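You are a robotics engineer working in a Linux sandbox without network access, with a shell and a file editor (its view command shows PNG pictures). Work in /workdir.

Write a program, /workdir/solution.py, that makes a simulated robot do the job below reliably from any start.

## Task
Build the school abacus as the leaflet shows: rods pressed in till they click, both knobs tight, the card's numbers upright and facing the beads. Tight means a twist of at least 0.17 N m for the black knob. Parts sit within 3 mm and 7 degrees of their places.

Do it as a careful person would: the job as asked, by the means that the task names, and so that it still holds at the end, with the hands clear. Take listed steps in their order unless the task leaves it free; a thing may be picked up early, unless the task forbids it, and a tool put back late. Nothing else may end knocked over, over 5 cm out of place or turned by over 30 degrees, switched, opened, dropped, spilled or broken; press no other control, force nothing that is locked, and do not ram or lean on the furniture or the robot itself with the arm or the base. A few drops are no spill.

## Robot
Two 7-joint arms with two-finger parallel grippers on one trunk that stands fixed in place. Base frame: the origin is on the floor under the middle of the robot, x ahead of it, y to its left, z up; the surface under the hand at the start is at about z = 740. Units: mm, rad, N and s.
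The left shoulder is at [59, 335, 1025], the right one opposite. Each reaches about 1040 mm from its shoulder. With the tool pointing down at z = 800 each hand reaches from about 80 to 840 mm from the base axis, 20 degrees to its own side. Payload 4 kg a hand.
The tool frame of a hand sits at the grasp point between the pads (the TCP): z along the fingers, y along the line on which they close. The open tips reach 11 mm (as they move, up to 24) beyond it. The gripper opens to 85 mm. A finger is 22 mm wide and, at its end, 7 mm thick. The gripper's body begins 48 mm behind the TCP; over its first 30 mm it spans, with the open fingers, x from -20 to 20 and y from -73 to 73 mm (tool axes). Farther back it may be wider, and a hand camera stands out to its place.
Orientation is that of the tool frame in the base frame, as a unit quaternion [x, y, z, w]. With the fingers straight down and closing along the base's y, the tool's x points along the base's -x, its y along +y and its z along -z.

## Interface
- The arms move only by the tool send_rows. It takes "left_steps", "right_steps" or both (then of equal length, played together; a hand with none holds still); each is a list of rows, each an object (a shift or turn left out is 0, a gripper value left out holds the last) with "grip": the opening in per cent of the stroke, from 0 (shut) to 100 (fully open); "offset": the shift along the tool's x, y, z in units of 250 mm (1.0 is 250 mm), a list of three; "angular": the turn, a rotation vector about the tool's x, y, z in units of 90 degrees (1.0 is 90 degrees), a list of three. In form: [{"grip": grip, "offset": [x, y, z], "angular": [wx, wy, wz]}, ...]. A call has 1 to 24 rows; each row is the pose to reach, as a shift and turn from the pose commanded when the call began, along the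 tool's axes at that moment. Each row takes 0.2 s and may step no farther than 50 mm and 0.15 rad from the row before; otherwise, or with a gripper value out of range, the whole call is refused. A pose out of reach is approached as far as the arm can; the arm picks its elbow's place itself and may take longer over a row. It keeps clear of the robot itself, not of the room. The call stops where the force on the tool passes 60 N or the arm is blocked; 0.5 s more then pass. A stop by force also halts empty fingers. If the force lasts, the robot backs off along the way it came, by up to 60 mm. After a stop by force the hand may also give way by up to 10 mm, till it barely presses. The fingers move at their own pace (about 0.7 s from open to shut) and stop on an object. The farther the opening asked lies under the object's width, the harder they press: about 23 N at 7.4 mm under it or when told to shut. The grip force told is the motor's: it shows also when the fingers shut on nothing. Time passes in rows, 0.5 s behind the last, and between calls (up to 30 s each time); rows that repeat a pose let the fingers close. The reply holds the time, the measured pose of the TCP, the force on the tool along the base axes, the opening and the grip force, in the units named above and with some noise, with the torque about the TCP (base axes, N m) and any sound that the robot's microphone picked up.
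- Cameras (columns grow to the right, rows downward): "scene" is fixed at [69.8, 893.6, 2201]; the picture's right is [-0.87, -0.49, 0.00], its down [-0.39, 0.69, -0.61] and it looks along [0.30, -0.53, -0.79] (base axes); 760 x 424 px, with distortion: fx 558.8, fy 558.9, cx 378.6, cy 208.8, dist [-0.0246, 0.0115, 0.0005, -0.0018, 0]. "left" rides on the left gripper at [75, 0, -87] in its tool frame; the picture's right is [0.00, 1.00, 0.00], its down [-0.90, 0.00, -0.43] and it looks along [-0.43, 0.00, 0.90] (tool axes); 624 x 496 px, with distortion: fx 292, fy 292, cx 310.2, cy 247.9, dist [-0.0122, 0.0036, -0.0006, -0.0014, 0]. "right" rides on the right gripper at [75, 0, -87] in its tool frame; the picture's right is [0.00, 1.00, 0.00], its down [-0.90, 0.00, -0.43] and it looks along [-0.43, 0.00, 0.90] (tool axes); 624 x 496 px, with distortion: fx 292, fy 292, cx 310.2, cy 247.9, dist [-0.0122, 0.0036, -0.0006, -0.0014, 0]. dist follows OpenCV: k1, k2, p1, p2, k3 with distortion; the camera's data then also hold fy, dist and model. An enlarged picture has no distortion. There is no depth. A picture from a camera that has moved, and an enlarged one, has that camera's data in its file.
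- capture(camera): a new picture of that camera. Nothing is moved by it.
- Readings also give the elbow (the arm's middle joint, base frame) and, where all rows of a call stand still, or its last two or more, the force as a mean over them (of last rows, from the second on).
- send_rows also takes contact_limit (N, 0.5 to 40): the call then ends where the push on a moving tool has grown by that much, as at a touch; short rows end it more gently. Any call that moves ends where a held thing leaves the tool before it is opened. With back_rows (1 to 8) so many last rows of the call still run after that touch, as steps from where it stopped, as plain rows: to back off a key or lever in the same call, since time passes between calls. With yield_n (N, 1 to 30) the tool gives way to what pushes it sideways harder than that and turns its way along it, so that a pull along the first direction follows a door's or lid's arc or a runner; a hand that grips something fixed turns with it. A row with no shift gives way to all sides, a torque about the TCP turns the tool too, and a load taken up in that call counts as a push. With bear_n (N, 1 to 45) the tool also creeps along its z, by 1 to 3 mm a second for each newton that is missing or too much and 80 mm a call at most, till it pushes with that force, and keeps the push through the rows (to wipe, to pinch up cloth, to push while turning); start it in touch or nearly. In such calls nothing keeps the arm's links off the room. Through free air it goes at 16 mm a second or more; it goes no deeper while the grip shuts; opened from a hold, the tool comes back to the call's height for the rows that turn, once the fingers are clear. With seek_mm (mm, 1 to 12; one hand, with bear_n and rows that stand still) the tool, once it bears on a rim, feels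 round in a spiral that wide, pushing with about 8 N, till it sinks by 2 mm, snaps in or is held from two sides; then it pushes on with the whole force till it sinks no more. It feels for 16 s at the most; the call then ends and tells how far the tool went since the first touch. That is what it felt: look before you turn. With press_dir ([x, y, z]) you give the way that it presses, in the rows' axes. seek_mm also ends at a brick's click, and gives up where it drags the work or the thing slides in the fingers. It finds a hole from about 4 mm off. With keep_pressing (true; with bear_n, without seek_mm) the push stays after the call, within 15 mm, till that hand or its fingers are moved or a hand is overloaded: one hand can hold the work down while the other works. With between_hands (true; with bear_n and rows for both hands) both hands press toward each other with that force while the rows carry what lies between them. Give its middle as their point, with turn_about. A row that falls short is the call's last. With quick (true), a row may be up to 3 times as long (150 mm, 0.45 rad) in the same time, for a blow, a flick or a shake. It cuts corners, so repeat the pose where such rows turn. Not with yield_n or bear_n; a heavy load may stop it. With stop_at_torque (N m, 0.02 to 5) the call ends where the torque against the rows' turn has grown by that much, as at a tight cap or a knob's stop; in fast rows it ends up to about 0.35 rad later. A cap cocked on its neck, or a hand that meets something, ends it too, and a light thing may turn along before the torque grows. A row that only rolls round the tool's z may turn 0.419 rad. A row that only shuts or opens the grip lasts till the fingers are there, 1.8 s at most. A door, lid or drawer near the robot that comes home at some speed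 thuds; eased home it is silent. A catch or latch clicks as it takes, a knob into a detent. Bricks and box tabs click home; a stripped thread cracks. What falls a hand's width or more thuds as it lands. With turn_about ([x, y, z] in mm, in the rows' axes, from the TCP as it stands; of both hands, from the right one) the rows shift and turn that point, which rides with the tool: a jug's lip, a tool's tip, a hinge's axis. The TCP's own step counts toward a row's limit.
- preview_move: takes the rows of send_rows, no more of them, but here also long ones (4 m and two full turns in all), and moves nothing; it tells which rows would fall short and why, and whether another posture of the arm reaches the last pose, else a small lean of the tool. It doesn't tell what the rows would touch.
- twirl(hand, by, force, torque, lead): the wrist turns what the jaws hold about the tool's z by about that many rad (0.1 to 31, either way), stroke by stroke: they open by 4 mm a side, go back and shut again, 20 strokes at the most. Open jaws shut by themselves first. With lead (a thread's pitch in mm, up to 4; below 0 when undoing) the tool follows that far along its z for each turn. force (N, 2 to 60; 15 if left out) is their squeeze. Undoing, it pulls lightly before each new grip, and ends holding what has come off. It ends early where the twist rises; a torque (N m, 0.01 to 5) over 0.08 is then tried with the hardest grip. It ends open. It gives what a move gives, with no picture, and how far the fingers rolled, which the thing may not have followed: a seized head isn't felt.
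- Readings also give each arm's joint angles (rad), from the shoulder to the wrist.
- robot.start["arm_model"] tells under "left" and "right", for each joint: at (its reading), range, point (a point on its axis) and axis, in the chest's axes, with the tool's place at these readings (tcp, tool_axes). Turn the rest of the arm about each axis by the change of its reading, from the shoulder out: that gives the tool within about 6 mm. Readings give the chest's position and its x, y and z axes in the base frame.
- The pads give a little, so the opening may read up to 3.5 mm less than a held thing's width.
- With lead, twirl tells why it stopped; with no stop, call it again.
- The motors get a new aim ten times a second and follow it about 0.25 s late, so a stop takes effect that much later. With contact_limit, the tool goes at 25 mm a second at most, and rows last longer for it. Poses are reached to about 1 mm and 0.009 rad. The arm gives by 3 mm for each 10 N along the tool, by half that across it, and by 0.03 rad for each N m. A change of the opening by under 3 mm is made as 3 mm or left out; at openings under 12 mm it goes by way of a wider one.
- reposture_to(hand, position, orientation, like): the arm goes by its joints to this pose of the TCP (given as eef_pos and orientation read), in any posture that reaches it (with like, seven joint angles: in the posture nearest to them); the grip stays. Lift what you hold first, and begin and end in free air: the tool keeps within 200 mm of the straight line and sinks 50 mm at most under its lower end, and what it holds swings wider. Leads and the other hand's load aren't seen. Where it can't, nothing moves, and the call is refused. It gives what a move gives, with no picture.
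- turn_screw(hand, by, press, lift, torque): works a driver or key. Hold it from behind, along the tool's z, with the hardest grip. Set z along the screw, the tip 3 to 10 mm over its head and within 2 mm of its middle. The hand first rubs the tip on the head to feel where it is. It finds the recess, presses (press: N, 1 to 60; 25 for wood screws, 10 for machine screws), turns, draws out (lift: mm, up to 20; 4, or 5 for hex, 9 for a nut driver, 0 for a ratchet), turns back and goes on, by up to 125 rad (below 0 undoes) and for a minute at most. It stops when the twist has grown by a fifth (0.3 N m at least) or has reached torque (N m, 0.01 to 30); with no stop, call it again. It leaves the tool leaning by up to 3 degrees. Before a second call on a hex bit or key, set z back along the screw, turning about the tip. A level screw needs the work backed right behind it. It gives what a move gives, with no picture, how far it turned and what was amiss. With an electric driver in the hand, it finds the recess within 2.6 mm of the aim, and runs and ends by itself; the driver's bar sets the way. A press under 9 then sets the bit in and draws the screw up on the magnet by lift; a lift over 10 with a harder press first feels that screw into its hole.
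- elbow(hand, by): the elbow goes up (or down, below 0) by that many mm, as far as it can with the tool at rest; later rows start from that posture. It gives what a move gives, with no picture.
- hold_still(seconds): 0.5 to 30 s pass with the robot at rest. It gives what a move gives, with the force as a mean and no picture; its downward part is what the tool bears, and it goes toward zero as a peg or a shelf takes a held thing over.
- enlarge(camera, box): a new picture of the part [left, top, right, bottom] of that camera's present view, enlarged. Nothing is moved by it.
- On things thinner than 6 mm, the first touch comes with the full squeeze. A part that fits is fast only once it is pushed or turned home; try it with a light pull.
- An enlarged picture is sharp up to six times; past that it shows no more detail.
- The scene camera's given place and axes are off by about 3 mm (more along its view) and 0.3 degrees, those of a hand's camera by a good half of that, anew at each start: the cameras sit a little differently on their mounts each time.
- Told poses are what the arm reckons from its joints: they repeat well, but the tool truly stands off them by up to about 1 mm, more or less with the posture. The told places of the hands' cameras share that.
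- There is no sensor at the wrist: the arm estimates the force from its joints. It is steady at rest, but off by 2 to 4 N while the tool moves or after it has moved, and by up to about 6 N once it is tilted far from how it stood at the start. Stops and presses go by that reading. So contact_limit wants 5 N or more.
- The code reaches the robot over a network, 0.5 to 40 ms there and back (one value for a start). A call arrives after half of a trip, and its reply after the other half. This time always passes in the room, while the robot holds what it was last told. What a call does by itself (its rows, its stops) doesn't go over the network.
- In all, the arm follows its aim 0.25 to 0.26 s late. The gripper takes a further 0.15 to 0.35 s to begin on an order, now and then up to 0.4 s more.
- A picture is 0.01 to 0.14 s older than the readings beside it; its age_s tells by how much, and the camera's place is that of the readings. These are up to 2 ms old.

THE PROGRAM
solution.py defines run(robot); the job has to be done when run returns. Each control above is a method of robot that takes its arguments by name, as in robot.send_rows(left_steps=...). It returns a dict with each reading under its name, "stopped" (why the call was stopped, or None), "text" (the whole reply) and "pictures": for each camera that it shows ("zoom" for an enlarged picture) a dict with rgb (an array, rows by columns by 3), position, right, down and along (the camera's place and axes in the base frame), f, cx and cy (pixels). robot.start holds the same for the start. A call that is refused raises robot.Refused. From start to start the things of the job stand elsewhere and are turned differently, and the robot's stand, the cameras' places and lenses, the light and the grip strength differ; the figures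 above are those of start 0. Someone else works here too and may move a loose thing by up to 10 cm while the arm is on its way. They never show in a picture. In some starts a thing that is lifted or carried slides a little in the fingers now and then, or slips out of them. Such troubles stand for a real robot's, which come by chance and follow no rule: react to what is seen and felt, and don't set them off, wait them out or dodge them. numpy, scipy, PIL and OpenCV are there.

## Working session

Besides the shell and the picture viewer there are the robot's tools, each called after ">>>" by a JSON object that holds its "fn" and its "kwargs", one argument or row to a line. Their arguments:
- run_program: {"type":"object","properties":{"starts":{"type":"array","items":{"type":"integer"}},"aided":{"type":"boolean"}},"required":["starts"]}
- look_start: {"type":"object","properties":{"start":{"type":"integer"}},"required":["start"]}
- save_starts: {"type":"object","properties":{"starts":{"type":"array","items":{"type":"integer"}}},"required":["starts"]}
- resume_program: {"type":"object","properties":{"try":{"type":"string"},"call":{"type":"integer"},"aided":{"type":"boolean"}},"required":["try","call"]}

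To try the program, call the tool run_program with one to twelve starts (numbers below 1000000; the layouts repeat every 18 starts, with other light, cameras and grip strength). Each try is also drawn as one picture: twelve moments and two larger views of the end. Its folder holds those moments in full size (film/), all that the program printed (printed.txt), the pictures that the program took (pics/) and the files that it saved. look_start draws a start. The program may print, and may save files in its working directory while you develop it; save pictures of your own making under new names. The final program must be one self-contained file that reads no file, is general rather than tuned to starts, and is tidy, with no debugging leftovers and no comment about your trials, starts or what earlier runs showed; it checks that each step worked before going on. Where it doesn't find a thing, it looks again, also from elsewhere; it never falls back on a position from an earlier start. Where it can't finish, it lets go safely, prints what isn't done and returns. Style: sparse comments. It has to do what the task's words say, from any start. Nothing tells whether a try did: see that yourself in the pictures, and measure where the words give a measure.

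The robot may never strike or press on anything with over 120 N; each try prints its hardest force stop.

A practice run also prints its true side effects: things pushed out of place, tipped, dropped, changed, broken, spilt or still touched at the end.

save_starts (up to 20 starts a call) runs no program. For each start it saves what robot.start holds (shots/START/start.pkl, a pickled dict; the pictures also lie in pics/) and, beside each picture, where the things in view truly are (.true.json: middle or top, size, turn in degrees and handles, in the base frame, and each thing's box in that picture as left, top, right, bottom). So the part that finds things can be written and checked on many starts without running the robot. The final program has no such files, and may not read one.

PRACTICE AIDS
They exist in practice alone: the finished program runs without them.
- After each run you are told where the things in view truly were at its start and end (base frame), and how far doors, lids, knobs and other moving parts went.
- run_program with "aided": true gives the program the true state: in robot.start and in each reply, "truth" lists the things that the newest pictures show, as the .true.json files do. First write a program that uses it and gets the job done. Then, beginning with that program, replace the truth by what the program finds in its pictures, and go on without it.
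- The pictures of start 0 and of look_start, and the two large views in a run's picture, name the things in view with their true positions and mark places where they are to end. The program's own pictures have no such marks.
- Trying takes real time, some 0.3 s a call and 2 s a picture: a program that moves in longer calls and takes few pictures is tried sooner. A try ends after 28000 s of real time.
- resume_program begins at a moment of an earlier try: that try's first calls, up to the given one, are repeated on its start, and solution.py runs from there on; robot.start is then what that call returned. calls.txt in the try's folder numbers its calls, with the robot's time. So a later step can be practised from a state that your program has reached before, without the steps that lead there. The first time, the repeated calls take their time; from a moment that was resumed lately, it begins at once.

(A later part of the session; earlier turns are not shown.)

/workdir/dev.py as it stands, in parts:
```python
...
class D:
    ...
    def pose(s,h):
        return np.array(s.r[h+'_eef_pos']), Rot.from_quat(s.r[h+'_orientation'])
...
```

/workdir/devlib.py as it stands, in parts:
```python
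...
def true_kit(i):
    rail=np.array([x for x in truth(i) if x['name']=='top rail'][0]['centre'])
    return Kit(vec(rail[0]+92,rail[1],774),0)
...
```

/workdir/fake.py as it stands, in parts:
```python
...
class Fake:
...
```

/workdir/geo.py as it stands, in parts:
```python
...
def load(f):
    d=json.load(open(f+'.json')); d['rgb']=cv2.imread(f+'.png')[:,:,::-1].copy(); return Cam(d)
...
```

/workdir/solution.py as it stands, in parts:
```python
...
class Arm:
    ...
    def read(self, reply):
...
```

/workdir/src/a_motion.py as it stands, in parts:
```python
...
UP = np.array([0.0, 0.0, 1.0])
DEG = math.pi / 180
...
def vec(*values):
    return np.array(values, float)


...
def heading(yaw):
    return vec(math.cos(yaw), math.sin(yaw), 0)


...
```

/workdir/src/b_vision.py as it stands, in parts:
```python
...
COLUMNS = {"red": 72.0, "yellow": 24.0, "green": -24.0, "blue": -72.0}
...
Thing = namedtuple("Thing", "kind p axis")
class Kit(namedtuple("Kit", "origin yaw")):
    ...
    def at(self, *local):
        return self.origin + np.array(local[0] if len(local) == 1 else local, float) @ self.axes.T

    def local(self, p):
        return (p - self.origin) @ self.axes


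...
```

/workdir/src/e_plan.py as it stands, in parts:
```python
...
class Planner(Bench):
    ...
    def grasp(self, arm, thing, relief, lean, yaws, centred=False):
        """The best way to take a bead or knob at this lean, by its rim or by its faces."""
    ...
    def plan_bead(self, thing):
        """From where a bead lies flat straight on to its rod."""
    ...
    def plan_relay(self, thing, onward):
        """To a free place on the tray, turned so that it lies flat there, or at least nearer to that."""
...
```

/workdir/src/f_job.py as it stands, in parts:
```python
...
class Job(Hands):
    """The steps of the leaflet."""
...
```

```bash
cd /workdir && cat > t_corner.py <<'EOF'
from fake import *
rng=np.random.default_rng(0)
robot=Fake(0); job=Job(robot); kit=job.kit=true_kit(0)
print(kit, [a.shoulder for a in job.arms])
job.rods=set(COLUMNS); job.spare_rods=(); job.stacks['red']=2
T={}
for c in ('scene','left','right'):
    for t in json.load(open(f'shots/0/pics/000_{c}.true.json'))['things']:
        if 'bead' in t['name']: T[tuple(t['centre'])]=t
for t in T.values(): print(t['name'],kit.local(np.array(t['centre'],float)),t['tilt'],t['yaw'])
for az in (0,15,30,45):
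  for tilt in (28,34,40):
    th=Thing('red',kit.at(160.5,353.7,-23),math.cos(tilt*DEG)*UP+math.sin(tilt*DEG)*heading(az*DEG))
    job.loose=[th,Thing('green',vec(731,212,747),None)]
    t0=time.time(); p=job.plan_relay(th,job.plan_bead)
    print(az,tilt,p and (round(p.cost,1),p.grasp.arm.side,round(p.grasp.cost,1),round(p.grasp.pose.yaw/DEG),round(p.grasp.pose.lean/DEG),p.grasp.hold.round(1),p.grasp.gap,round(p.above.lean/DEG)),round(time.time()-t0),flush=True)
EOF
timeout 550 python3 t_corner.py
```

```text
Kit(origin=array([552., -60., 774.]), yaw=0) [array([  59.5,  335.2, 1024.9]), array([  57.8, -335. , 1024.9])]
red bead [  1. 304. -15.] 0 -9.0
red bead [161. 353. -23.] 34 56.0
red bead [-141.  125.  -21.] 51 -75.0
yellow bead [-64. 396. -27.] 0 134.0
yellow bead [104. 326. -15.] 0 162.0
green bead [179. 272. -27.] 0 38.0
green bead [-151.  280.  -27.] 0 69.0
green bead [-76. 294. -15.] 0 78.0
green bead [ 96. 108. -15.] 0 95.0
blue bead [-154.  365.  -27.] 0 -116.0
blue bead [ 79. 187. -15.] 0 88.0
0 28 (np.float64(4.0), 'left', np.float64(1.5), 0, 30, array([-6. ,  0. , 17.1]), 38, 50) 2
0 34 (np.float64(4.1), 'left', np.float64(1.5), 0, 30, array([-6. ,  0. , 17.1]), 38, 50) 2
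0 40 (np.float64(4.2), 'left', np.float64(1.4), 0, 20, array([-3. ,  0. , 17.1]), 36, 50) 1
15 28 (np.float64(3.9), 'left', np.float64(1.9), 3, 20, array([-6. ,  0. , 17.1]), 38, 40) 1
15 34 (np.float64(5.1), 'left', np.float64(2.0), 3, 20, array([-6. ,  0. , 17.1]), 38, 30) 2
15 40 (np.float64(5.4), 'left', np.float64(2.0), 3, 20, array([-6. ,  0. , 17.1]), 38, 30) 2
30 28 (np.float64(5.5), 'left', np.float64(2.9), 6, 20, array([-6. , -0. , 17.1]), 36, 20) 2
30 34 (np.float64(6.3), 'left', np.float64(3.1), 6, 20, array([-6. , -0. , 17.1]), 36, 30) 2
30 40 (np.float64(6.6), 'left', np.float64(3.2), 6, 20, array([-6. , -0. , 17.1]), 36, 30) 2
45 28 (np.float64(6.7), 'left', np.float64(4.0), 9, 20, array([-6.4,  0. , 18.2]), 36, 30) 2
45 34 (np.float64(7.0), 'left', np.float64(4.2), 9, 20, array([-6.4,  0. , 18.2]), 36, 30) 2
45 40 (np.float64(7.7), 'left', np.float64(4.4), 9, 20, array([-6.4,  0. , 18.2]), 36, 40) 1
```

```bash
cd /workdir && cat src/*.py trace.py > solution.py && python3 -c "import ast;ast.parse(open('solution.py').read())" && echo ok
```

```text
ok
```

>>> {"fn": "run_program", "kwargs": {
  "starts": [144]
}}

```text
start 144: the program ran to its end; ended at 1336 s after 496 calls; force stops 0; side effects: none; picture: runs/039_start144/film.png
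truly, at the start (base frame, mm): red bead middle [553.0, 244.0, 759.0], turned -9.0 degrees; red bead middle [713.0, 293.0, 751.0], turned 56.0 degrees; red bead middle [411.0, 65.0, 753.0], turned -75.0 degrees; yellow bead middle [488.0, 336.0, 747.0], turned 134.0 degrees; yellow bead middle [656.0, 266.0, 759.0], turned 162.0 degrees; green bead middle [731.0, 212.0, 747.0], turned 38.0 degrees; green bead middle [401.0, 220.0, 747.0], turned 69.0 degrees; green bead middle [476.0, 234.0, 759.0], turned 78.0 degrees; green bead middle [648.0, 48.0, 759.0], turned 95.0 degrees; blue bead middle [398.0, 305.0, 747.0], turned -116.0 degrees; blue bead middle [631.0, 127.0, 759.0], turned 88.0 degrees; top rail middle [460.0, -60.0, 765.0], turned -90.0 degrees; number card middle [643.0, -330.0, 814.0], turned -90.0 degrees; steel rod middle [467.0, -261.0, 798.0], turned -90.0 degrees; steel rod middle [467.0, -307.0, 798.0], turned -90.0 degrees; steel rod middle [467.0, -354.0, 798.0], turned -90.0 degrees
truly, at the end (base frame, mm): red bead middle [553.0, 13.0, 781.0], turned -6.0 degrees; red bead middle [552.0, 13.0, 809.0], turned 68.0 degrees; red bead middle [552.0, 13.0, 795.0], turned 20.0 degrees; yellow bead middle [552.0, -35.0, 795.0], turned 126.0 degrees; yellow bead middle [552.0, -36.0, 781.0], turned 105.0 degrees; green bead middle [552.0, -83.0, 823.0], turned 37.0 degrees; green bead middle [552.0, -83.0, 809.0], turned 37.0 degrees; green bead middle [553.0, -83.0, 781.0], turned 81.0 degrees; green bead middle [552.0, -83.0, 795.0], turned 97.0 degrees; blue bead middle [553.0, -131.0, 795.0], turned -150.0 degrees; blue bead middle [553.0, -132.0, 781.0], turned 84.0 degrees; top rail middle [553.0, -59.0, 850.0], turned -90.0 degrees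; number card middle [587.0, -59.0, 822.0], turned -90.0 degrees; steel rod middle [552.0, 13.0, 806.0], turned -89.0 degrees; steel rod middle [552.0, -35.0, 806.0], turned -89.0 degrees; steel rod middle [553.0, -83.0, 806.0], turned -89.0 degrees
fitting the top rail: the part has slipped out of the fingers
real 2588 sim 1335.9 calls 496
```

```bash
cd /workdir && cp final_v27.py solution.py && md5sum solution.py && ls runs/039_start144 && grep -n "red bead 3" runs/039_start144/trace.txt | head; awk '/threading red bead 3/{f=1} /threading yellow bead 1/{f=0} f' runs/039_start144/trace.txt | cut -c1-220
```

```text
dca85e01b2b7e652966d02a2c1355a8a  solution.py
calls.txt
film
film.png
joints.pkl
log.pkl
pics
printed.txt
solution.py
trace.txt
203: 142   297  attempt threading red bead 3 . red 3
 142   297  attempt threading red bead 3 . red 3
 142   297   inspect l red(159.2 352.6 -20.3)
 143   302      ! send_rows right joints allow a turn about the tool's z of: [4.712, -1.396]
 144   305      ! send_rows left joints allow a turn about the tool's z of: [2.618, -4.712]
 146   307      ! send_rows left joints allow a turn about the tool's z of: [2.618, -4.712]
 147   307    fit_thing pic145 -> red(156.4 353.9 -23.6) t29/35 
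 147   307   inspect l yellow(101.2 330.0 -20.0)
 148   308      ! send_rows left joints allow a turn about the tool's z of: [2.618, -4.363]
 150   309      ! send_rows left joints allow a turn about the tool's z of: [2.967, -4.538]
 151   309    fit_thing pic149 -> yellow(100.8 327.9 -15.0) t0/0 
 151   309   plan_relay = P[c7.4 G[l c5.3 (156.2 353.9 -2.3) y-1 l20 hold[-7.1 -0.  20.1] gap36] above (98.1 -2.8 28.5) y-76 l40 sink 20]
 152   314     ! send_rows left joints allow a turn about the tool's z of: [3.84, -3.84]
 153   314   track pic153 -> . 0.41 d=[0.8 0.5 0. ]
 153   314   take G[l c5.3 (156.2 353.9 -2.3) y-1 l20 hold[-7.1 -0.  20.1] gap36] . 25
 154   316      ! send_rows left joints allow a turn about the tool's z of: [4.014, -3.84]
 155   317      ! send_rows left joints allow a turn about the tool's z of: [4.014, -3.84]
 155   317    grip = 0 -> 28.9 at (156.2 353.9 -2.9) F[-0.9 -1.8  1.3]
 156   318      ! send_rows left joints allow a turn about the tool's z of: [3.84, -3.84]
 156   318   carry (98.1 -2.8 28.5) y-76 l40
 157   323      ! send_rows left joints allow a turn about the tool's z of: [2.793, -4.887]
 158   324     ! send_rows left joints allow a turn about the tool's z of: [2.793, -4.887]
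 158   324   lower = (98.6 -2.9 8.0) z782.1 (asked 782.6) F[ 0.9 -1.6  1.2] gap28.9
 159   325     ! send_rows left joints allow a turn about the tool's z of: [2.793, -4.887]
 159   325   grip = 42 -> 42.2 at (98.5 -2.9 7.9) F[ 1.  -1.6  1.5]
 160   326     ! send_rows left joints allow a turn about the tool's z of: [2.793, -4.887]
 160   326   inspect r red(100.5 -10.1 -11.9)
 161   331      ! send_rows left joints allow a turn about the tool's z of: [2.618, -4.538]
 162   335      ! send_rows right joints allow a turn about the tool's z of: [4.363, -2.618]
 164   337      ! send_rows right joints allow a turn about the tool's z of: [4.189, -2.967]
 165   337    fit_thing pic163 -> red(98.3 -11.4 -15.0) t0/0 
 166   342     ! send_rows right joints allow a turn about the tool's z of: [2.269, -4.538]
 167   342   track pic167 -> . 0.57 d=[-0.4  0.2  0. ]
 167   342   take G[r c0.1 (98.3 -11.4 2.3) y-45 l0 hold[ 0.   0.  17.3] gap38] . 25
 168   344      ! send_rows right joints allow a turn about the tool's z of: [2.269, -4.712]
 169   345      ! send_rows right joints allow a turn about the tool's z of: [2.269, -4.712]
 169   345    grip = 0 -> 25.5 at (98.3 -11.7 2.4) F[-0.9  0.  -0.1]
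 170   346      ! send_rows right joints allow a turn about the tool's z of: [2.269, -4.538]
 170   346   carry (-0.0 72.0 115.3) y45 l0
 171   352      ! send_rows right joints allow a turn about the tool's z of: [3.665, -3.316]
 171   352   feel_in 876.72 14 .
 172   352      ! send_rows right joints allow a turn about the tool's z of: [3.665, -3.316]
 173   356      ! send_rows right joints allow a turn about the tool's z of: [3.84, -3.316]
 173   356    lower = (-0.0 72.0 85.1) z859.5 (asked 859.7) F[ 0.6 -0.5  2.1] gap25.5
 173   356   feel_in = (-0.0 72.0 85.1)
 174   358     ! send_rows right joints allow a turn about the tool's z of: [3.84, -3.316]
 174   358   lower = (-0.1 72.1 54.7) z829.1 (asked 829.0) F[ 0.9 -0.6  1.4] gap25.5
 175   359     ! send_rows right joints allow a turn about the tool's z of: [3.84, -3.316]
 175   359   grip = 36 -> 36.1 at (-0.1 72.1 54.6) F[ 1.  -0.6  1.4]
 176   360     ! send_rows right joints allow a turn about the tool's z of: [3.665, -3.316]
 177   362     ! send_rows right joints allow a turn about the tool's z of: [4.538, -3.142]
 178   362   count_beads pic178 -> 3 
```

```bash
cd /workdir && sed -n 130,200p runs/038_start144/calls.txt | tr '\n' ';'; echo; echo; sed -n 130,200p runs/039_start144/calls.txt | tr '\n' ';'
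```

```text
130 276.5 s enlarge;131 280.2 s send_rows;132 280.3 s enlarge;133 283.0 s send_rows;134 284.1 s send_rows;135 285.4 s send_rows;136 290.5 s send_rows;137 291.2 s send_rows;138 294.9 s send_rows;139 297.9 s send_rows;140 298.9 s send_rows;141 300.8 s send_rows;142 303.0 s send_rows;143 303.0 s enlarge;144 308.2 s send_rows;145 310.6 s send_rows;146 310.6 s enlarge;147 312.2 s send_rows;148 312.2 s enlarge;149 315.4 s send_rows;150 315.4 s enlarge;151 316.9 s send_rows;152 316.9 s enlarge;153 324.3 s send_rows;154 324.3 s enlarge;155 326.3 s send_rows;156 327.6 s send_rows;157 328.8 s send_rows;158 331.5 s send_rows;159 333.0 s send_rows;160 334.3 s send_rows;161 335.4 s send_rows;162 340.1 s send_rows;163 340.1 s enlarge;164 341.7 s send_rows;165 341.7 s enlarge;166 357.2 s send_rows;167 357.2 s enlarge;168 359.2 s send_rows;169 359.2 s capture;170 360.9 s send_rows;171 360.9 s capture;172 364.1 s send_rows;173 367.5 s send_rows;174 367.5 s capture;175 370.0 s send_rows;176 370.0 s capture;177 375.4 s send_rows;178 378.6 s send_rows;179 378.6 s enlarge;180 381.0 s send_rows;181 381.0 s enlarge;182 390.8 s send_rows;183 390.8 s enlarge;184 392.6 s send_rows;185 392.6 s capture;186 395.2 s send_rows;187 395.2 s capture;188 399.1 s send_rows;189 401.9 s send_rows;190 401.9 s capture;191 403.6 s send_rows;192 403.6 s capture;193 409.6 s send_rows;194 412.8 s send_rows;195 412.8 s enlarge;196 415.0 s send_rows;197 415.0 s enlarge;198 428.2 s send_rows;199 428.2 s enlarge;200 430.1 s send_rows;

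130 276.7 s send_rows;131 276.7 s enlarge;132 278.7 s send_rows;133 279.8 s send_rows;134 280.9 s send_rows;135 285.6 s send_rows;136 286.3 s send_rows;137 290.1 s send_rows;138 293.0 s send_rows;139 294.1 s send_rows;140 295.2 s send_rows;141 297.2 s send_rows;142 297.2 s enlarge;143 301.7 s send_rows;144 304.8 s send_rows;145 304.8 s enlarge;146 306.8 s send_rows;147 306.8 s enlarge;148 308.1 s send_rows;149 308.1 s enlarge;150 309.3 s send_rows;151 309.3 s enlarge;152 314.3 s send_rows;153 314.3 s enlarge;154 316.2 s send_rows;155 317.3 s send_rows;156 318.4 s send_rows;157 322.6 s send_rows;158 324.3 s send_rows;159 325.4 s send_rows;160 326.5 s send_rows;161 331.3 s send_rows;162 334.8 s send_rows;163 334.8 s enlarge;164 336.8 s send_rows;165 336.8 s enlarge;166 342.2 s send_rows;167 342.2 s enlarge;168 344.1 s send_rows;169 345.4 s send_rows;170 346.5 s send_rows;171 351.6 s send_rows;172 352.4 s send_rows;173 356.1 s send_rows;174 358.2 s send_rows;175 359.1 s send_rows;176 360.2 s send_rows;177 362.2 s send_rows;178 362.2 s enlarge;179 367.2 s send_rows;180 370.3 s send_rows;181 370.3 s enlarge;182 371.5 s send_rows;183 371.5 s enlarge;184 375.2 s send_rows;185 375.2 s enlarge;186 377.2 s send_rows;187 378.3 s send_rows;188 379.4 s send_rows;189 383.7 s send_rows;190 384.4 s send_rows;191 388.1 s send_rows;192 391.4 s send_rows;193 392.5 s send_rows;194 393.8 s send_rows;195 395.8 s send_rows;196 395.8 s enlarge;197 399.5 s send_rows;198 399.5 s enlarge;199 400.8 s send_rows;200 400.8 s enlarge;
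```

```bash
cd /workdir && grep -E "calibrate =|orient =|attempt " runs/039_start144/trace.txt | cut -c1-140; for d in runs/0[23][0-9]_start*; do [ -f $d/trace.txt ] && echo "$d $(grep -E 'calibrate =' $d/trace.txt | awk '{printf "%s ",$NF}') | $(grep -E 'orient =' $d/trace.txt | awk '{printf "%s ",$NF}')"; done | cut -c1-200
```

```text
   0     0  attempt finding the kit .
  10    14   calibrate = right [-0.8  0.4  2.2] [552.1  -59.75 774.42] 0.08
  19    28   calibrate = left [1.9 0.2 1.7] [551.86 -60.37 774.1 ] -0.52
  28    40  attempt standing the red column's rod . red
  42    72  attempt standing the yellow column's rod . yellow
  44    77   orient = right [552.39 -59.94 774.42] -0.01
  57   104  attempt standing the green column's rod . green
  59   108   orient = right [552.33 -60.24 774.42] 0.10
  71   135  attempt standing the blue column's rod . blue
  73   138   orient = right [552.59 -60.62 774.42] 0.07
  86   168  attempt pressing in the blue column's rod . blue
  86   168  attempt pressing in the green column's rod . green
  86   168  attempt pressing in the yellow column's rod . yellow
  86   168  attempt pressing in the red column's rod . red
  86   168  attempt threading red bead 1 . red 1
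  93   182   orient = left [552.67 -60.35 774.1 ] -0.52
 106   207  attempt threading red bead 2 . red 2
 129   273   orient = right [551.96 -60.39 774.42] 0.01
 142   297  attempt threading red bead 3 . red 3
 178   362  attempt threading yellow bead 1 . yellow 1
 196   396  attempt threading yellow bead 2 . yellow 2
 213   425  attempt threading green bead 1 . green 1
 230   453  attempt threading green bead 2 . green 2
 247   481  attempt threading green bead 3 . green 3
 264   510  attempt threading green bead 4 . green 4
 295   557  attempt threading blue bead 1 . blue 1
 312   587  attempt threading blue bead 2 . blue 2
 329   616  attempt fitting the top rail .
 332   624   orient = right [552.55 -60.07 774.42] 0.02
 342   639   orient = right [550.65 -59.69 774.42] 0.08
 386   709   orient = left [551.47 -59.99 774.1 ] -0.51
 391   718  attempt tightening the right knob . -118.00
 408   740   orient = right [551.33 -59.41 774.42] 0.10
 437  1036  attempt tightening the left knob . 118.00
 445  1044   orient = right [553.14 -61.   774.42] -0.28
 475  1292  attempt standing the card in its slot .
 477  1294   orient = right [551.98 -60.   774.42] 0.16
runs/020_start32 -0.09 -0.09  | -0.16 -0.11 -0.24 -0.24 -0.18 -0.19 -0.27 -0.10 
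runs/020_start36 0.11 0.17  | 0.07 0.07 0.06 0.09 0.18 0.09 0.09 0.07 -0.14 
runs/020_start41 0.01 -0.01  | 0.05 0.05 0.00 0.02 
runs/020_start46 0.07 -0.13  | -0.09 0.03 0.03 0.03 -0.08 -0.07 0.06 0.02 
runs/021_start37 0.12 0.05  | 0.10 0.10 0.07 0.14 0.11 0.14 0.08 0.09 
runs/021_start38 0.15 -0.20  | 
runs/021_start40 -0.01 -0.03  | -0.06 0.02 -0.05 0.05 -0.04 
runs/021_start43 -0.08 -0.07  | 
runs/022_start54 -0.05 0.04  | -0.06 -0.05 -0.05 0.08 0.04 -0.07 -0.01 -0.13 0.04 -0.07 -0.10 -0.08 0.01 
runs/022_start57 0.12 -0.11  | 0.10 0.10 0.10 0.10 0.18 0.10 0.09 0.10 0.18 -0.06 
runs/022_start58 0.10 -0.14  | -0.24 
runs/022_start59 -0.08 0.21  | 0.42 0.30 0.28 0.33 -0.01 0.02 0.04 0.43 0.29 0.31 0.39 0.25 0.32 0.22 -0.07 -0.08 
runs/022_start60 0.10 -0.14  | -0.15 -0.12 -0.11 -0.11 -0.10 -0.10 -0.16 
runs/022_start64 0.18 -0.12  | -0.11 -0.04 -0.09 -0.12 -0.12 0.16 0.21 0.17 0.17 0.13 0.16 0.17 0.15 0.15 0.18 0.18 
runs/022_start65 -0.01 0.04  | -0.05 -0.09 0.03 -0.07 -0.05 -0.05 -0.04 -0.05 -0.08 0.02 -0.02 0.08 0.06 0.07 0.08 0.04 0.06 -0.03 0.01 -0.29 
runs/022_start67 0.13 -0.05  | 0.15 -0.02 0.11 0.11 0.14 0.12 0.00 0.03 -0.08 
runs/023_start73 0.23 -0.13  | 0.21 0.21 0.29 0.23 0.28 0.30 0.27 0.29 0.23 0.19 0.20 
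runs/023_start74 0.20 -0.11  | -0.14 -0.11 0.15 0.18 -0.09 -0.11 0.17 -0.01 0.11 
runs/023_start75 0.20 0.19  | 0.19 0.18 0.17 0.17 0.23 0.19 0.15 0.20 0.19 0.19 0.26 0.27 0.25 0.00 -0.03 
runs/023_start76 0.07 0.05  | 0.09 0.06 0.08 0.09 0.05 0.10 0.08 0.04 0.09 0.01 
runs/023_start78 0.02 0.08  | 0.06 0.02 -0.08 0.25 -0.21 -0.12 -0.03 -0.13 
runs/023_start79 -0.06 -0.09  | -0.07 -0.05 -0.08 -0.04 -0.08 0.07 0.02 -0.12 -0.14 -0.09 -0.10 
runs/023_start80 -0.00 -0.23  | 0.01 -0.03 0.03 0.01 -0.21 -0.18 0.02 -0.18 0.17 
runs/023_start81 0.09 -0.04  | 0.06 0.05 0.04 0.06 0.05 -0.05 0.03 -0.05 -0.02 0.23 -0.07 
runs/023_start84 0.09 -0.07  | 0.00 0.03 0.01 0.01 0.09 -0.08 0.14 0.04 0.03 
runs/023_start86 0.03 0.17  | 0.17 -0.01 -0.01 -0.00 0.18 0.14 0.01 0.22 -0.26 
runs/023_start87 -0.20 -0.08  | 0.10 -0.25 -0.24 -0.43 -0.17 -0.12 -0.11 -0.41 -0.06 -0.50 
runs/023_start88 -0.09 0.11  | -0.16 -0.17 -0.14 -0.13 0.08 0.08 -0.19 -0.19 0.13 -0.12 
runs/024_start100 0.11 -0.06  | 0.15 0.17 0.17 0.16 0.06 0.08 0.10 -0.21 0.10 
runs/024_start101 0.31 -0.23  | 0.24 0.25 -0.22 0.12 0.15 0.17 0.15 -0.24 -0.22 -0.24 
runs/024_start103 -0.01 -0.30  | -0.04 -0.02 -0.01 -0.02 -0.28 -0.42 -0.06 -0.32 -0.16 -0.02 -0.34 
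runs/024_start104 0.03 0.13  | 0.16 0.16 0.10 0.04 0.18 0.27 0.09 0.14 -0.10 
runs/024_start105 0.16 -0.01  | 0.20 0.24 0.18 0.15 0.03 0.02 0.01 0.23 -0.28 0.15 
runs/024_start107 0.11 0.00  | 0.03 0.09 0.02 0.10 0.08 0.01 0.00 -0.23 -0.27 
runs/024_start73 0.18 -0.17  | 0.17 0.16 0.18 0.14 -0.13 0.19 0.18 -0.03 -0.01 
runs/024_start90 -0.08 -0.53  | -0.11 -0.16 -0.13 -0.16 -0.49 -0.17 -0.49 -0.26 -0.11 -0.43 -0.03 
runs/024_start94 0.29 0.06  | 0.28 0.26 0.29 0.31 0.16 0.15 0.28 0.16 0.20 0.34 0.04 0.27 
runs/024_start95 -0.12 -0.22  | -0.20 -0.25 -0.25 -0.26 -0.29 -0.27 -0.26 -0.26 -0.26 -0.29 -0.47 -0.26 
runs/024_start96 -0.10 0.12  | 0.27 0.29 -0.02 0.26 0.24 0.22 0.27 0.29 0.16 0.20 -0.27 
runs/024_start97 0.05 0.08  | 0.01 0.02 0.02 0.05 0.03 0.04 0.09 0.09 0.10 0.07 -0.00 -0.04 
runs/029_start108 -0.01 -0.05  | -0.02 -0.05 -0.04 -0.06 -0.09 0.02 -0.03 -0.07 -0.05 -0.11 -0.11 -0.12 -0.13 0.08 
runs/029_start109 0.15 0.08  | 0.14 0.14 0.14 0.10 0.16 0.15 0.17 0.12 0.17 -0.06 
runs/029_start110 0.11 -0.17  | -0.14 -0.13 0.06 -0.09 -0.09 0.09 -0.14 0.05 
runs/029_start111 -0.02 0.10  | -0.06 -0.04 -0.01 0.15 -0.07 0.12 -0.04 -0.00 0.11 -0.09 
runs/029_start112 -0.13 -0.15  | -0.15 -0.14 -0.05 -0.17 -0.00 -0.04 -0.08 -0.20 -0.14 -0.03 -0.02 -0.13 -0.10 -0.09 -0.09 -0.05 
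runs/029_start113 -0.03 0.10  | 0.04 -0.02 -0.10 0.09 0.02 0.01 0.01 -0.02 -0.06 
runs/029_start116 -0.01 0.16  | -0.05 -0.14 -0.05 -0.07 0.15 -0.08 -0.23 0.11 -0.28 
runs/029_start117 -0.06 -0.09  | -0.06 -0.13 -0.11 -0.15 -0.13 -0.15 -0.18 -0.16 -0.24 
runs/029_start119 -0.01 -0.02  | -0.06 -0.06 -0.06 0.01 -0.05 -0.09 -0.04 -0.02 -0.11 0.04 -0.27 
runs/029_start120 -0.07 -0.07  | 0.04 0.02 0.01 -0.01 -0.06 -0.11 -0.08 -0.19 
runs/029_start122 -0.07 -0.21  | 0.07 0.06 0.01 -0.25 -0.12 -0.06 -0.18 -0.04 -0.16 -0.34 
runs/029_start124 0.16 0.00  | 0.26 0.27 0.23 0.26 0.07 0.15 0.09 0.13 0.01 -0.32 
runs/030_start108 0.12  | 0.15 
runs/030_start109 0.15  | 0.19 
runs/030_start110 0.22  | 0.19 
runs/030_start111 -0.07  | -0.07 
runs/030_start112 0.03  | 0.09 
runs/030_start113 0.05  | 0.02 
runs/030_start116 -0.10  | -0.10 
runs/030_start117 0.07  | 0.08 
runs/031_start112 0.12  | 0.10 
runs/031_start119 -0.01  | -0.02 
runs/031_start120 -0.04  | -0.02 
runs/031_start122 -0.06  | -0.05 
runs/032_start109 0.08  | 0.17 
runs/032_start110 0.01  | 0.03 
runs/032_start112 -0.08  | -0.08 
runs/032_start119 -0.04  | -0.05 
runs/032_start120 -0.01  | 0.01 
runs/032_start122 -0.09  | -0.03 
runs/039_start144 0.08 -0.52  | -0.01 0.10 0.07 -0.52 0.01 0.02 0.08 -0.51 0.10 -0.28 0.16 
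```

```bash
cd /workdir && cat src/b_vision3.py src/b_vision4.py
```

```text
def ring_marks(radius, count=24):
    """Points of a level outline about the origin, and their outward normals."""
    return radius * circle(count), circle(count)


def box_marks(deep, wide, count=8):
    shares = np.linspace(-0.75, 0.75, count)
    points = [(side * deep / 2, s * wide / 2, 0) for side in (-1, 1) for s in shares]
    points += [(s * deep / 2, side * wide / 2, 0) for side in (-1, 1) for s in shares]
    return np.array(points), np.repeat([(-1.0, 0, 0), (1, 0, 0), (0, -1, 0), (0, 1, 0)], count, axis=0)


def settle(view, image, place, marks, span):
    """Shift a level outline by up to span till the image rises most across it; its middle and the median rise."""
    points, normals = (part @ place.axes.T for part in marks)
    middle, step = place.origin, max(span / 6, 0.3)
    grid = np.array([(a, b, 0) for a in range(-6, 7) for b in range(-6, 7)], float)
    while step > 0.03:
        guesses = middle + step * grid
        reach = max(0.45, step) * normals
        rise = (view.sample(image, guesses[:, None] + points + reach)
                - view.sample(image, guesses[:, None] + points - reach))
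        best = np.tanh(2 * rise).mean(axis=1).argmax()
        middle, step = guesses[best], step / 3
    whole = view.shows(middle + points, 3).all()
    return middle, float(np.percentile(rise[best], 25)) if whole else 0.0


def row_place(found, yaw):
    """The frame in which points that were found lie at their places along its v; yaw is kept if one is alone."""
    along, points = (np.array(part) for part in zip(*found))
    if len(found) > 1:
        way = (along - along.mean()) @ (points - points.mean(axis=0))
        yaw = math.atan2(-way[0], way[1])
    return Kit(points.mean(axis=0) - along.mean() * heading(yaw + 90 * DEG), yaw)


def find_labels(view, kit, span=5.0):
    """The place along the base and the middle of each label that shows whole."""
    found = []
    for colour, v in COLUMNS.items():
        image = -np.clip(view.hue(colour), -0.25, 0.25)
        middle, quality = settle(view, image, Kit(kit.at(LABEL_U, v, LABEL_W), kit.yaw), box_marks(12, 26), span)
        if quality > 0.12:
            found.append((v, middle))
    return found


def fit_eye(views, kit):
    """How the camera truly sits on its mount, from views of the labels from several sides."""
    sights = [[(vec(LABEL_U, v, LABEL_W), unit(view.axes @ (p - view.eye))) for v, p in find_labels(view, kit)]
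              for view in views]
    if sum(len(s) >= 2 for s in sights) < 3:
        return None

    def misfit(x):
        turn = Rotation.from_rotvec(x[:3]).as_matrix()
        place = Kit(vec(x[6], x[7], BASE_TOP + x[8]), x[9])
        errors = [x[:3] / (0.15 * DEG), x[3:6] / (1.5, 1.5, 2.5), x[8:9] / 0.6, x[10:] / 0.2]
        for k, view in enumerate(views):
            eye = view.picture["position"] + x[3:6] @ view.told + x[10 + 3 * k:13 + 3 * k]
            errors += [np.cross(turn @ view.told @ (place.at(label) - eye), sight) / 0.08 for label, sight in sights[k]]
        return np.concatenate(errors)

    guess = np.concatenate([np.zeros(6), kit.origin[:2], [0, kit.yaw], np.zeros(3 * len(views))])
    x = least_squares(misfit, guess, loss="soft_l1", f_scale=2.0, x_scale="jac").x
    return Rotation.from_rotvec(x[:3]).as_matrix(), x[3:6], Kit(vec(x[6], x[7], BASE_TOP + x[8]), x[9])


def find_card(view, near):
    """The middle and the slope of the row of number fields on the card, which is about at near."""
    places, rays = (1.5 - np.arange(4)) * CARD_PITCH, []
    v, w = np.meshgrid(np.arange(-36, 36, 0.25), np.arange(-40, 40, 0.25))
    for colour, place in zip(COLUMNS, places):
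        grid = near.at(np.stack([0 * v, v + place, w], axis=-1))
        mask = (view.sample(view.hue(colour), grid) > 0) & view.shows(grid)
        mask = cv2.morphologyEx(mask.astype(np.uint8), cv2.MORPH_CLOSE, disc(8))
        hulls = [cv2.convexHull(c.astype(np.float32)) for c in blobs(mask, 4000)]
        fields = [cv2.moments(h) for h in hulls if 34 * 4 < np.ptp(h[:, 0, 0]) < 52 * 4]
        if not fields:
            return None
        m = max(fields, key=lambda m: m["m01"] / m["m00"])
        rays.append(unit(near.at(0, place - 36 + m["m10"] / m["m00"] / 4, m["m01"] / m["m00"] / 4 - 40) - view.eye))

    def misfit(x):
        return np.cross(Kit(x[:3], near.yaw).at(np.outer(places, unit(vec(0, 1, x[3])))) - view.eye, rays).ravel()

    fit = least_squares(misfit, [*near.origin, 0.0])
    return (fit.x[:3], fit.x[3]) if np.abs(fit.fun).max() < 1.5 else None


def track(view, thing):
    """Shift a part on its level till it fits the picture; its middle and its score."""
    images, rng = edge_images(view, thing.kind), np.random.default_rng(0)
    best, spread = np.tile(thing.p, (15, 1)), vec(2, 2, 0)
    for blur in (2.0, 1.5, 1.1, 0.8, 0.6, 0.5, 0.5, 0.5):
        p = np.concatenate([best, best.repeat(19, axis=0) + spread * rng.standard_normal((285, 3))])
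        score = match(view, images, thing.kind, p, np.tile(thing.axis, (len(p), 1)), blur)
        best, spread = p[np.argsort(-score)[:15]], 0.6 * spread
    return best[0], float(score.max())


def count_beads(view, kit, colour):
    """How many beads sit on a rod: the far side of each one's top shows over those under it."""
    foot, hue = kit.at(0, COLUMNS[colour], 0), view.hue(colour)
    away = math.atan2(*(foot - view.eye)[1::-1])
    ring = np.array([radius * heading(away + side * turn * DEG)
                     for radius in (7, 8.5, 10) for side in (-1, 1) for turn in (35, 45, 55)])
    shares = [(view.sample(hue, foot + 14 * (k + 1) * UP + ring) > 0).mean() for k in range(BEADS[colour])]
    return next((k for k, share in enumerate(shares) if share < 0.4), len(shares))


def find_holder(view, kit):
    r, _, b = np.moveaxis(view.rgb, 2, 0)
    bare = -2 * np.clip((r - b) / (r + 0.1), 0, 0.3)
    middle, quality = settle(view, bare, Kit(kit.at(HOLDER), kit.yaw), box_marks(31, 170, 14), 6.0)
    return Kit(middle, kit.yaw) if quality > 0.15 else None


def find_rail(view, near):
    """The middle of the rail's top and its turn, from its holes."""
    shade = np.log(view.grey + 0.15)
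    holes = [(v, *settle(view, shade, Kit(near.at(0, v, 0), near.yaw), ring_marks(4.1), 6.0)) for v in RAIL_HOLES]
    found = [(v, p) for v, p, quality in holes if quality > 0.2]
    return row_place(found, near.yaw) if len(found) >= 4 else None


def shine(view, near):
    """The blue of a picture, in which steel stands out from wood, smoothed to suit things at that distance."""
    blur = 0.5 * view.f / np.linalg.norm(near - view.eye)
    return cv2.GaussianBlur(np.log(view.rgb[..., 2] + 0.1), (0, 0), blur)


def match_rod(view, image, p, axis):
    """For each guess of a rod's middle and axis: how well it lies on a bright ridge of its length."""
    stations = np.concatenate([np.linspace(-42, 42, 22), [-52, -49, -46, 46, 49, 52]])
    line, normal = p[:, None] + stations[:, None] * axis[:, None], unit(np.cross(axis, view.eye - p))[:, None]
    across = np.array([view.sample(image, line + way * normal) for way in (-4.2, -2.6, -1, 0, 1, 2.6, 4.2)])
    ridge = np.clip(across[2:5].max(axis=0) - np.maximum(across[1], across[5]), -0.05, 0.2)
    outline = np.clip(across[[0, 6]] - across[[1, 5]], -0.05, 0.15).mean(axis=0)
    tint = np.ptp(view.sample(view.rgb, line), axis=2) / (view.sample(view.grey, line) + 0.05)
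    fit = (ridge + outline * (ridge > 0.02)) * np.clip(1.6 - 6 * tint, 0, 1) * view.shows(line)
    return fit[:, :22].mean(axis=1) - 0.3 * np.maximum(fit[:, 22:], 0).mean(axis=1)


def rod_ends(p, axis):
    return p[..., None, :] + vec(-ROD_HALF, ROD_HALF)[:, None] * axis[..., None, :]


def refine_rod(views, ends, spread):
    """From guesses of a rod's two ends to the rod that fits the views best, and its score."""
    images, rng = [shine(view, ends[0, 0]) for view in views], np.random.default_rng(0)
    for scale in 0.75 ** np.arange(9):
        p, axis = ends.mean(axis=1), unit(ends[:, 1] - ends[:, 0])
        score = np.mean([match_rod(*seen, p, axis) for seen in zip(views, images)], axis=0)
        best = np.argsort(-score)[:20]
        rod, p, axis = Thing("rod", p[best[0]], axis[best[0]]), p[best].repeat(15, 0), axis[best].repeat(15, 0)
        noise = scale * rng.standard_normal((len(p), 2, 4)) * (np.arange(len(p)) % 15 > 0)[:, None, None]
        ends = rod_ends(p + 10 * noise[:, 0, 3:] * axis, axis) + spread * noise[..., :3]
    return rod, float(score.max())


def spot_rods(view, kit):
    """Where a rod may lie in a picture, as if it lay on the tray; the likeliest place first."""
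    grid, shown = top_view(view, kit, 1)
    ridges = cv2.morphologyEx(view.sample(shine(view, kit.origin), grid), cv2.MORPH_TOPHAT, disc(3)) > 0.11
    grey = view.sample(np.ptp(view.rgb, axis=2) / (view.grey + 0.05), grid) < 0.2
    lines = cv2.HoughLinesP((ridges & grey & shown).astype(np.uint8), 1, DEG, 20, minLineLength=28, maxLineGap=6)
    found = []
    for x1, y1, x2, y2 in [] if lines is None else lines.reshape(-1, 4):
        ends = grid[[y1, y2], [x1, x2]]
        offsets = [(ends.mean(axis=0) - rod.p, rod.axis) for rod, _ in found]
        if not any(abs(far @ axis) < ROD_HALF and np.linalg.norm(np.cross(far, axis)) < 4 for far, axis in offsets):
            found.append(refine_rod([view], ends[None], vec(1.2, 1.2, 0)))
    return [rod for rod, score in sorted(found, key=lambda fit: -fit[1]) if score > 0.05 and kit.local(rod.p)[0] < 135]


def fit_rod(views, relief):
    """The rod that shows in all these close views; None unless its shape fits."""
    fits, heights = [], relief.kit.origin[2] + np.concatenate([np.arange(-32, 12, 2), np.arange(12, 70, 3)])
    for view in views:
        for rod in spot_rods(view, relief.kit)[:2]:
            pixels = view.project(rod_ends(rod.p, rod.axis))
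            ends = np.array([view.on_level(pixels, z) for z in heights])
            fits.append(refine_rod(views, np.array(list(product(ends[:22, 0], ends[:, 1]))
                                                   + list(product(ends[22:, 0], ends[:22, 1]))), 1.0))
    rod, score = max(fits, key=lambda fit: fit[1], default=(None, 0))
    if score < 0.14 or abs(rod.axis[2]) > 0.9:
        return None
    # The shine lies over the rod's middle.
    rod = rod._replace(p=rod.p - 2.4 * UP)
    floors = [floor for floor in relief.floors(rod.p) if abs(rod.p[2] - floor - 3) < 4 and abs(rod.axis[2]) < 0.075]
    return Thing("rod", vec(*rod.p[:2], max(floors) + 3), unit(rod.axis * (1, 1, 0))) if floors else rod
```

```bash
cd /workdir && cat > t_marg.py <<'EOF'
from fake import *
def beads(i):
    T={}
    for c in ('scene','left','right'):
        for t in json.load(open(f'shots/{i}/pics/000_{c}.true.json'))['things']:
            if 'bead' in t['name']: T[tuple(t['centre'])]=t
    return list(T.values())
N=int(sys.argv[2])
for i in eval(sys.argv[1]):
    rng=np.random.default_rng(i); robot=Fake(i); job=Job(robot); true=true_kit(i)
    job.rods=set(COLUMNS); job.spare_rods=()
    for t in beads(i):
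        p=np.array(t['centre'],float)+(0,0,1)*np.array(t['tilt']==90); tilt=t['tilt']%180; tilt=min(tilt,180-tilt)*DEG; u,v,_=true.local(p)
        out=[]
        for k in range(N):
            job.kit=Kit(true.origin+(*rng.uniform(-1.5,1.5,2),0),[0.6,-0.6][k%2]*DEG)
            if hasattr(job,'tray'): job.tray=job.kit
            az=(t['yaw']+180)*DEG+rng.normal()*0.06; tl=tilt+(tilt>0)*rng.uniform(-6,6)*DEG
            if 0<tilt<80*DEG: az=[math.pi,0,math.pi/2,-math.pi/2][int(np.argmax([-132-u,u-148,v-380,-380-v]))]+rng.uniform(-0.7,0.7)
            th=Thing(t['name'].split()[0],p+(*rng.uniform(-0.7,0.7,2),0),math.cos(tl)*UP+math.sin(tl)*heading(az))
            job.loose=[th]
            plan=job.plan_bead(th) if tilt==0 else None
            tag='d' if plan else 'r'
            plan=plan or job.plan_relay(th,job.plan_bead)
            out.append('NONE' if plan is None else '%s%.1f'%(tag,plan.grasp.cost))
            if k==1 and all(o[0]=='d' and float(o[1:])<1.5 for o in out): break
        if len(out)>2: print(i,t['name'],np.round([u,v]),t['tilt'],' '.join(out),flush=True)
EOF
(timeout 570 python3 t_marg.py "range(0,9)" 8 > tmp/m0.txt 2>&1 &) ; timeout 570 python3 t_marg.py "range(9,18)" 8 > tmp/m1.txt 2>&1; sleep 5; cat tmp/m0.txt tmp/m1.txt
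```

```text
0 red bead [161. 353.] 34 r2.2 r2.7 r1.9 r5.5 r1.1 r5.2 r1.7 r3.3
0 red bead [-141.  125.] 51 r3.7 r1.4 r3.9 r3.3 r3.1 r3.4 r3.8 r3.1
0 green bead [179. 272.] 0 d2.4 d2.5 d2.4 d2.5 d2.4 d2.4 d2.4 d2.5
1 red bead [179. 290.] 0 d3.3 d3.3 d3.3 d3.3 d3.3 d3.3 d3.3 d3.3
2 red bead [162. 149.] 0 d2.3 d3.1 d2.3 d3.1 d2.3 d2.4 d2.3 d3.8
3 red bead [197. 245.] 0 d3.9 d3.9 d3.9 d3.9 d2.2 d3.9 d2.2 d3.9
3 red bead [-141.  173.] 51 r5.6 r2.1 r5.3 r1.3 r3.0 r2.2 r3.9 r3.6
3 green bead [168. 308.] 0 d2.2 d2.3 d2.2 d2.3 d2.2 d2.2 d2.2 d2.3
4 red bead [-146.  143.] 90 r3.5 r3.5 r3.5 r4.6 r4.6 r3.5 r3.5 r3.5
4 red bead [177. 293.] 0 d3.7 d3.7 d3.7 d3.7 d3.7 d3.7 d3.7 d3.7
4 yellow bead [ 99. -24.] 0 d1.5 d1.5 d1.5 d1.5 d1.5 d1.5 d1.5 d1.5
5 red bead [156. 307.] 58 r2.9 NONE r2.8 NONE r2.8 NONE r3.2 NONE
5 yellow bead [ 14. 395.] 90 r3.5 r3.5 r3.5 r3.5 r3.5 r3.5 r3.5 r3.5
5 green bead [146. 390.] 45 r3.9 r2.8 r3.1 r2.4 r2.0 r2.7 r0.7 r2.4
5 blue bead [-38. 392.] 40 r2.7 r3.2 r2.5 r2.2 r1.5 r2.2 r2.2 r2.7
6 red bead [169. 352.] 0 d2.2 d2.3 d2.2 d2.3 d2.2 d2.2 d2.2 d2.2
6 green bead [166. 223.] 0 d2.2 d2.3 d2.2 d2.3 d2.2 d2.3 d2.2 d2.3
6 green bead [-144.  227.] 90 r3.5 r3.5 r3.5 r3.5 r3.5 r3.5 r3.5 r3.5
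6 blue bead [-143.  185.] 45 r4.2 r2.1 r4.7 r2.7 r3.9 r2.6 r4.2 r2.3
7 red bead [164. 219.] 0 d3.0 d2.5 d3.0 d2.5 d3.0 d2.5 d3.0 d2.3
7 yellow bead [ 62. 393.] 90 r3.5 r3.5 r3.5 r3.5 r3.5 r3.5 r3.5 r3.5
7 green bead [203. 305.] 0 d2.2 d2.2 d2.2 d2.2 d2.2 d2.2 d2.2 d2.2
7 blue bead [129. -41.] 0 d1.8 d1.8 d1.8 d1.8 d1.8 d1.8 d1.8 d1.8
8 red bead [174. 184.] 180 d2.8 d2.8 d2.8 d2.8 d2.8 d2.8 d2.8 d2.8
8 green bead [186. 278.] 0 d2.6 d2.7 d2.6 d2.7 d2.6 d2.7 d2.6 d2.7
8 blue bead [-143.  350.] 40 r4.7 r0.6 r4.0 r0.9 r4.1 r0.6 r4.2 r1.5
9 red bead [ -4. 393.] 90 r3.5 r3.5 r3.5 r3.5 r3.5 r3.5 r3.5 r3.5
9 yellow bead [123.  68.] 0 d1.5 d1.5 d1.5 d1.5 d1.5 d1.5 d1.5 d1.5
9 green bead [163. 311.] 0 d1.8 d3.3 d1.8 d3.1 d1.8 d3.1 d1.8 d2.5
9 green bead [-140.  151.] 63 r3.8 r3.1 r3.8 r3.7 r4.7 r0.8 r3.8 r3.8
10 red bead [180. 175.] 180 d2.2 d2.3 d2.2 d2.3 d2.2 d2.3 d2.3 d2.3
10 yellow bead [161. -19.] 90 r1.6 r1.8 r2.5 r1.4 r1.4 r1.8 r1.4 r1.4
10 green bead [170. 353.] 0 d2.7 d2.2 d2.7 d2.2 d2.7 d2.2 d2.8 d2.2
10 green bead [-144.   56.] 37 r1.1 r2.4 r1.2 r2.6 r1.9 r2.8 r2.5 r2.0
11 yellow bead [147.  18.] 0 d2.1 d2.1 d2.1 d2.1 d2.2 d2.1 d2.1 d2.1
11 yellow bead [-145.  287.] 90 r4.0 r3.5 r3.5 r3.5 r3.5 r4.0 r3.5 r3.5
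11 green bead [191. 313.] 0 d2.2 d2.2 d2.2 d2.2 d2.2 d2.2 d2.2 d2.2
12 green bead [170. 259.] 0 d2.2 d2.2 d2.2 d2.2 d2.2 d2.2 d2.2 d2.2
12 green bead [-144.  185.] 43 r3.6 r1.6 r3.8 r2.3 r3.6 r1.5 r2.9 r1.2
13 green bead [204. 265.] 0 d2.9 d3.1 d3.1 d3.1 d3.1 d3.1 d3.1 d3.1
13 green bead [163.  16.] 90 r1.5 r1.6 r1.5 r2.3 r1.5 r2.3 r0.8 r2.3
13 blue bead [-141.  102.] 47 r3.6 r1.9 r2.9 r1.9 r2.2 r1.4 r3.1 r2.9
14 red bead [187. 292.] 0 d2.4 d2.4 d2.4 d2.4 d2.4 d2.4 d2.4 d2.4
14 yellow bead [-148.    2.] 90 r3.5 r3.5 r3.5 r3.5 r3.5 r3.5 r3.5 r3.5
14 green bead [120. 314.] 0 d2.0 d2.6 d2.0 d2.6 d2.0 d2.6 d2.0 d2.5
14 green bead [156.  72.] 53 NONE NONE r6.0 NONE r6.4 r7.5 r3.8 r5.3
14 green bead [162. 126.] 0 d2.3 d3.1 d2.5 d2.5 d2.5 d2.5 d2.3 d2.5
14 blue bead [125.  15.] 0 d2.5 d2.5 d2.5 d2.5 d2.5 d2.5 d2.5 d2.5
15 red bead [118. 169.] 0 d1.5 d1.7 d1.5 d1.6 d1.6 d1.9 d1.5 d1.9
15 yellow bead [144. -18.] 0 d2.7 d2.7 d2.7 d2.7 d2.7 d2.7 d2.7 d2.7
15 green bead [131. 247.] 0 d1.8 d2.0 d1.8 d2.0 d1.8 d2.0 d1.8 d2.0
15 green bead [-146.  207.] 31 r2.3 r1.5 r2.6 r1.8 r2.2 r1.1 r2.9 r1.2
15 blue bead [108.  29.] 0 d2.0 d2.0 d2.1 d2.1 d2.1 d2.0 d2.1 d2.0
16 red bead [167.  18.] 0 d2.6 d2.6 d2.6 d2.6 d2.6 d2.6 d2.6 d2.7
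16 red bead [175. 322.] 0 d2.2 d2.2 d2.2 d2.2 d2.2 d2.2 d2.2 d2.2
16 green bead [129. 185.] 0 d2.5 d2.6 d2.5 d2.6 d2.5 d2.6 d2.5 d2.6
16 green bead [ 98. 105.] 0 d2.5 d2.5 d2.5 d2.5 d2.5 d2.5 d2.5 d2.5
16 green bead [-146.  285.] 0 d3.9 d2.1 d4.3 d2.8 d5.0 d2.1 d3.6 d2.8
16 blue bead [-18. 174.] 0 d2.2 d3.0 d2.2 d3.1 d2.2 d2.7 d3.0 d2.7
16 blue bead [ 78. 192.] 0 d2.2 d2.2 d2.2 d2.2 d2.2 d2.2 d2.2 d2.2
17 yellow bead [171.  82.] 180 d1.6 d1.6 d1.6 d1.7 d1.6 d1.6 d1.6 d1.6
17 green bead [196. 247.] 0 d1.7 d1.7 d1.6 d1.7 d1.6 d1.7 d1.7 d1.7
```

>>> {"fn": "save_starts", "kwargs": {
  "starts": [144]
}}

```text
shots/144: start.pkl, pics/000_scene.true.json, pics/000_right.true.json, pics/000_left.true.json
```

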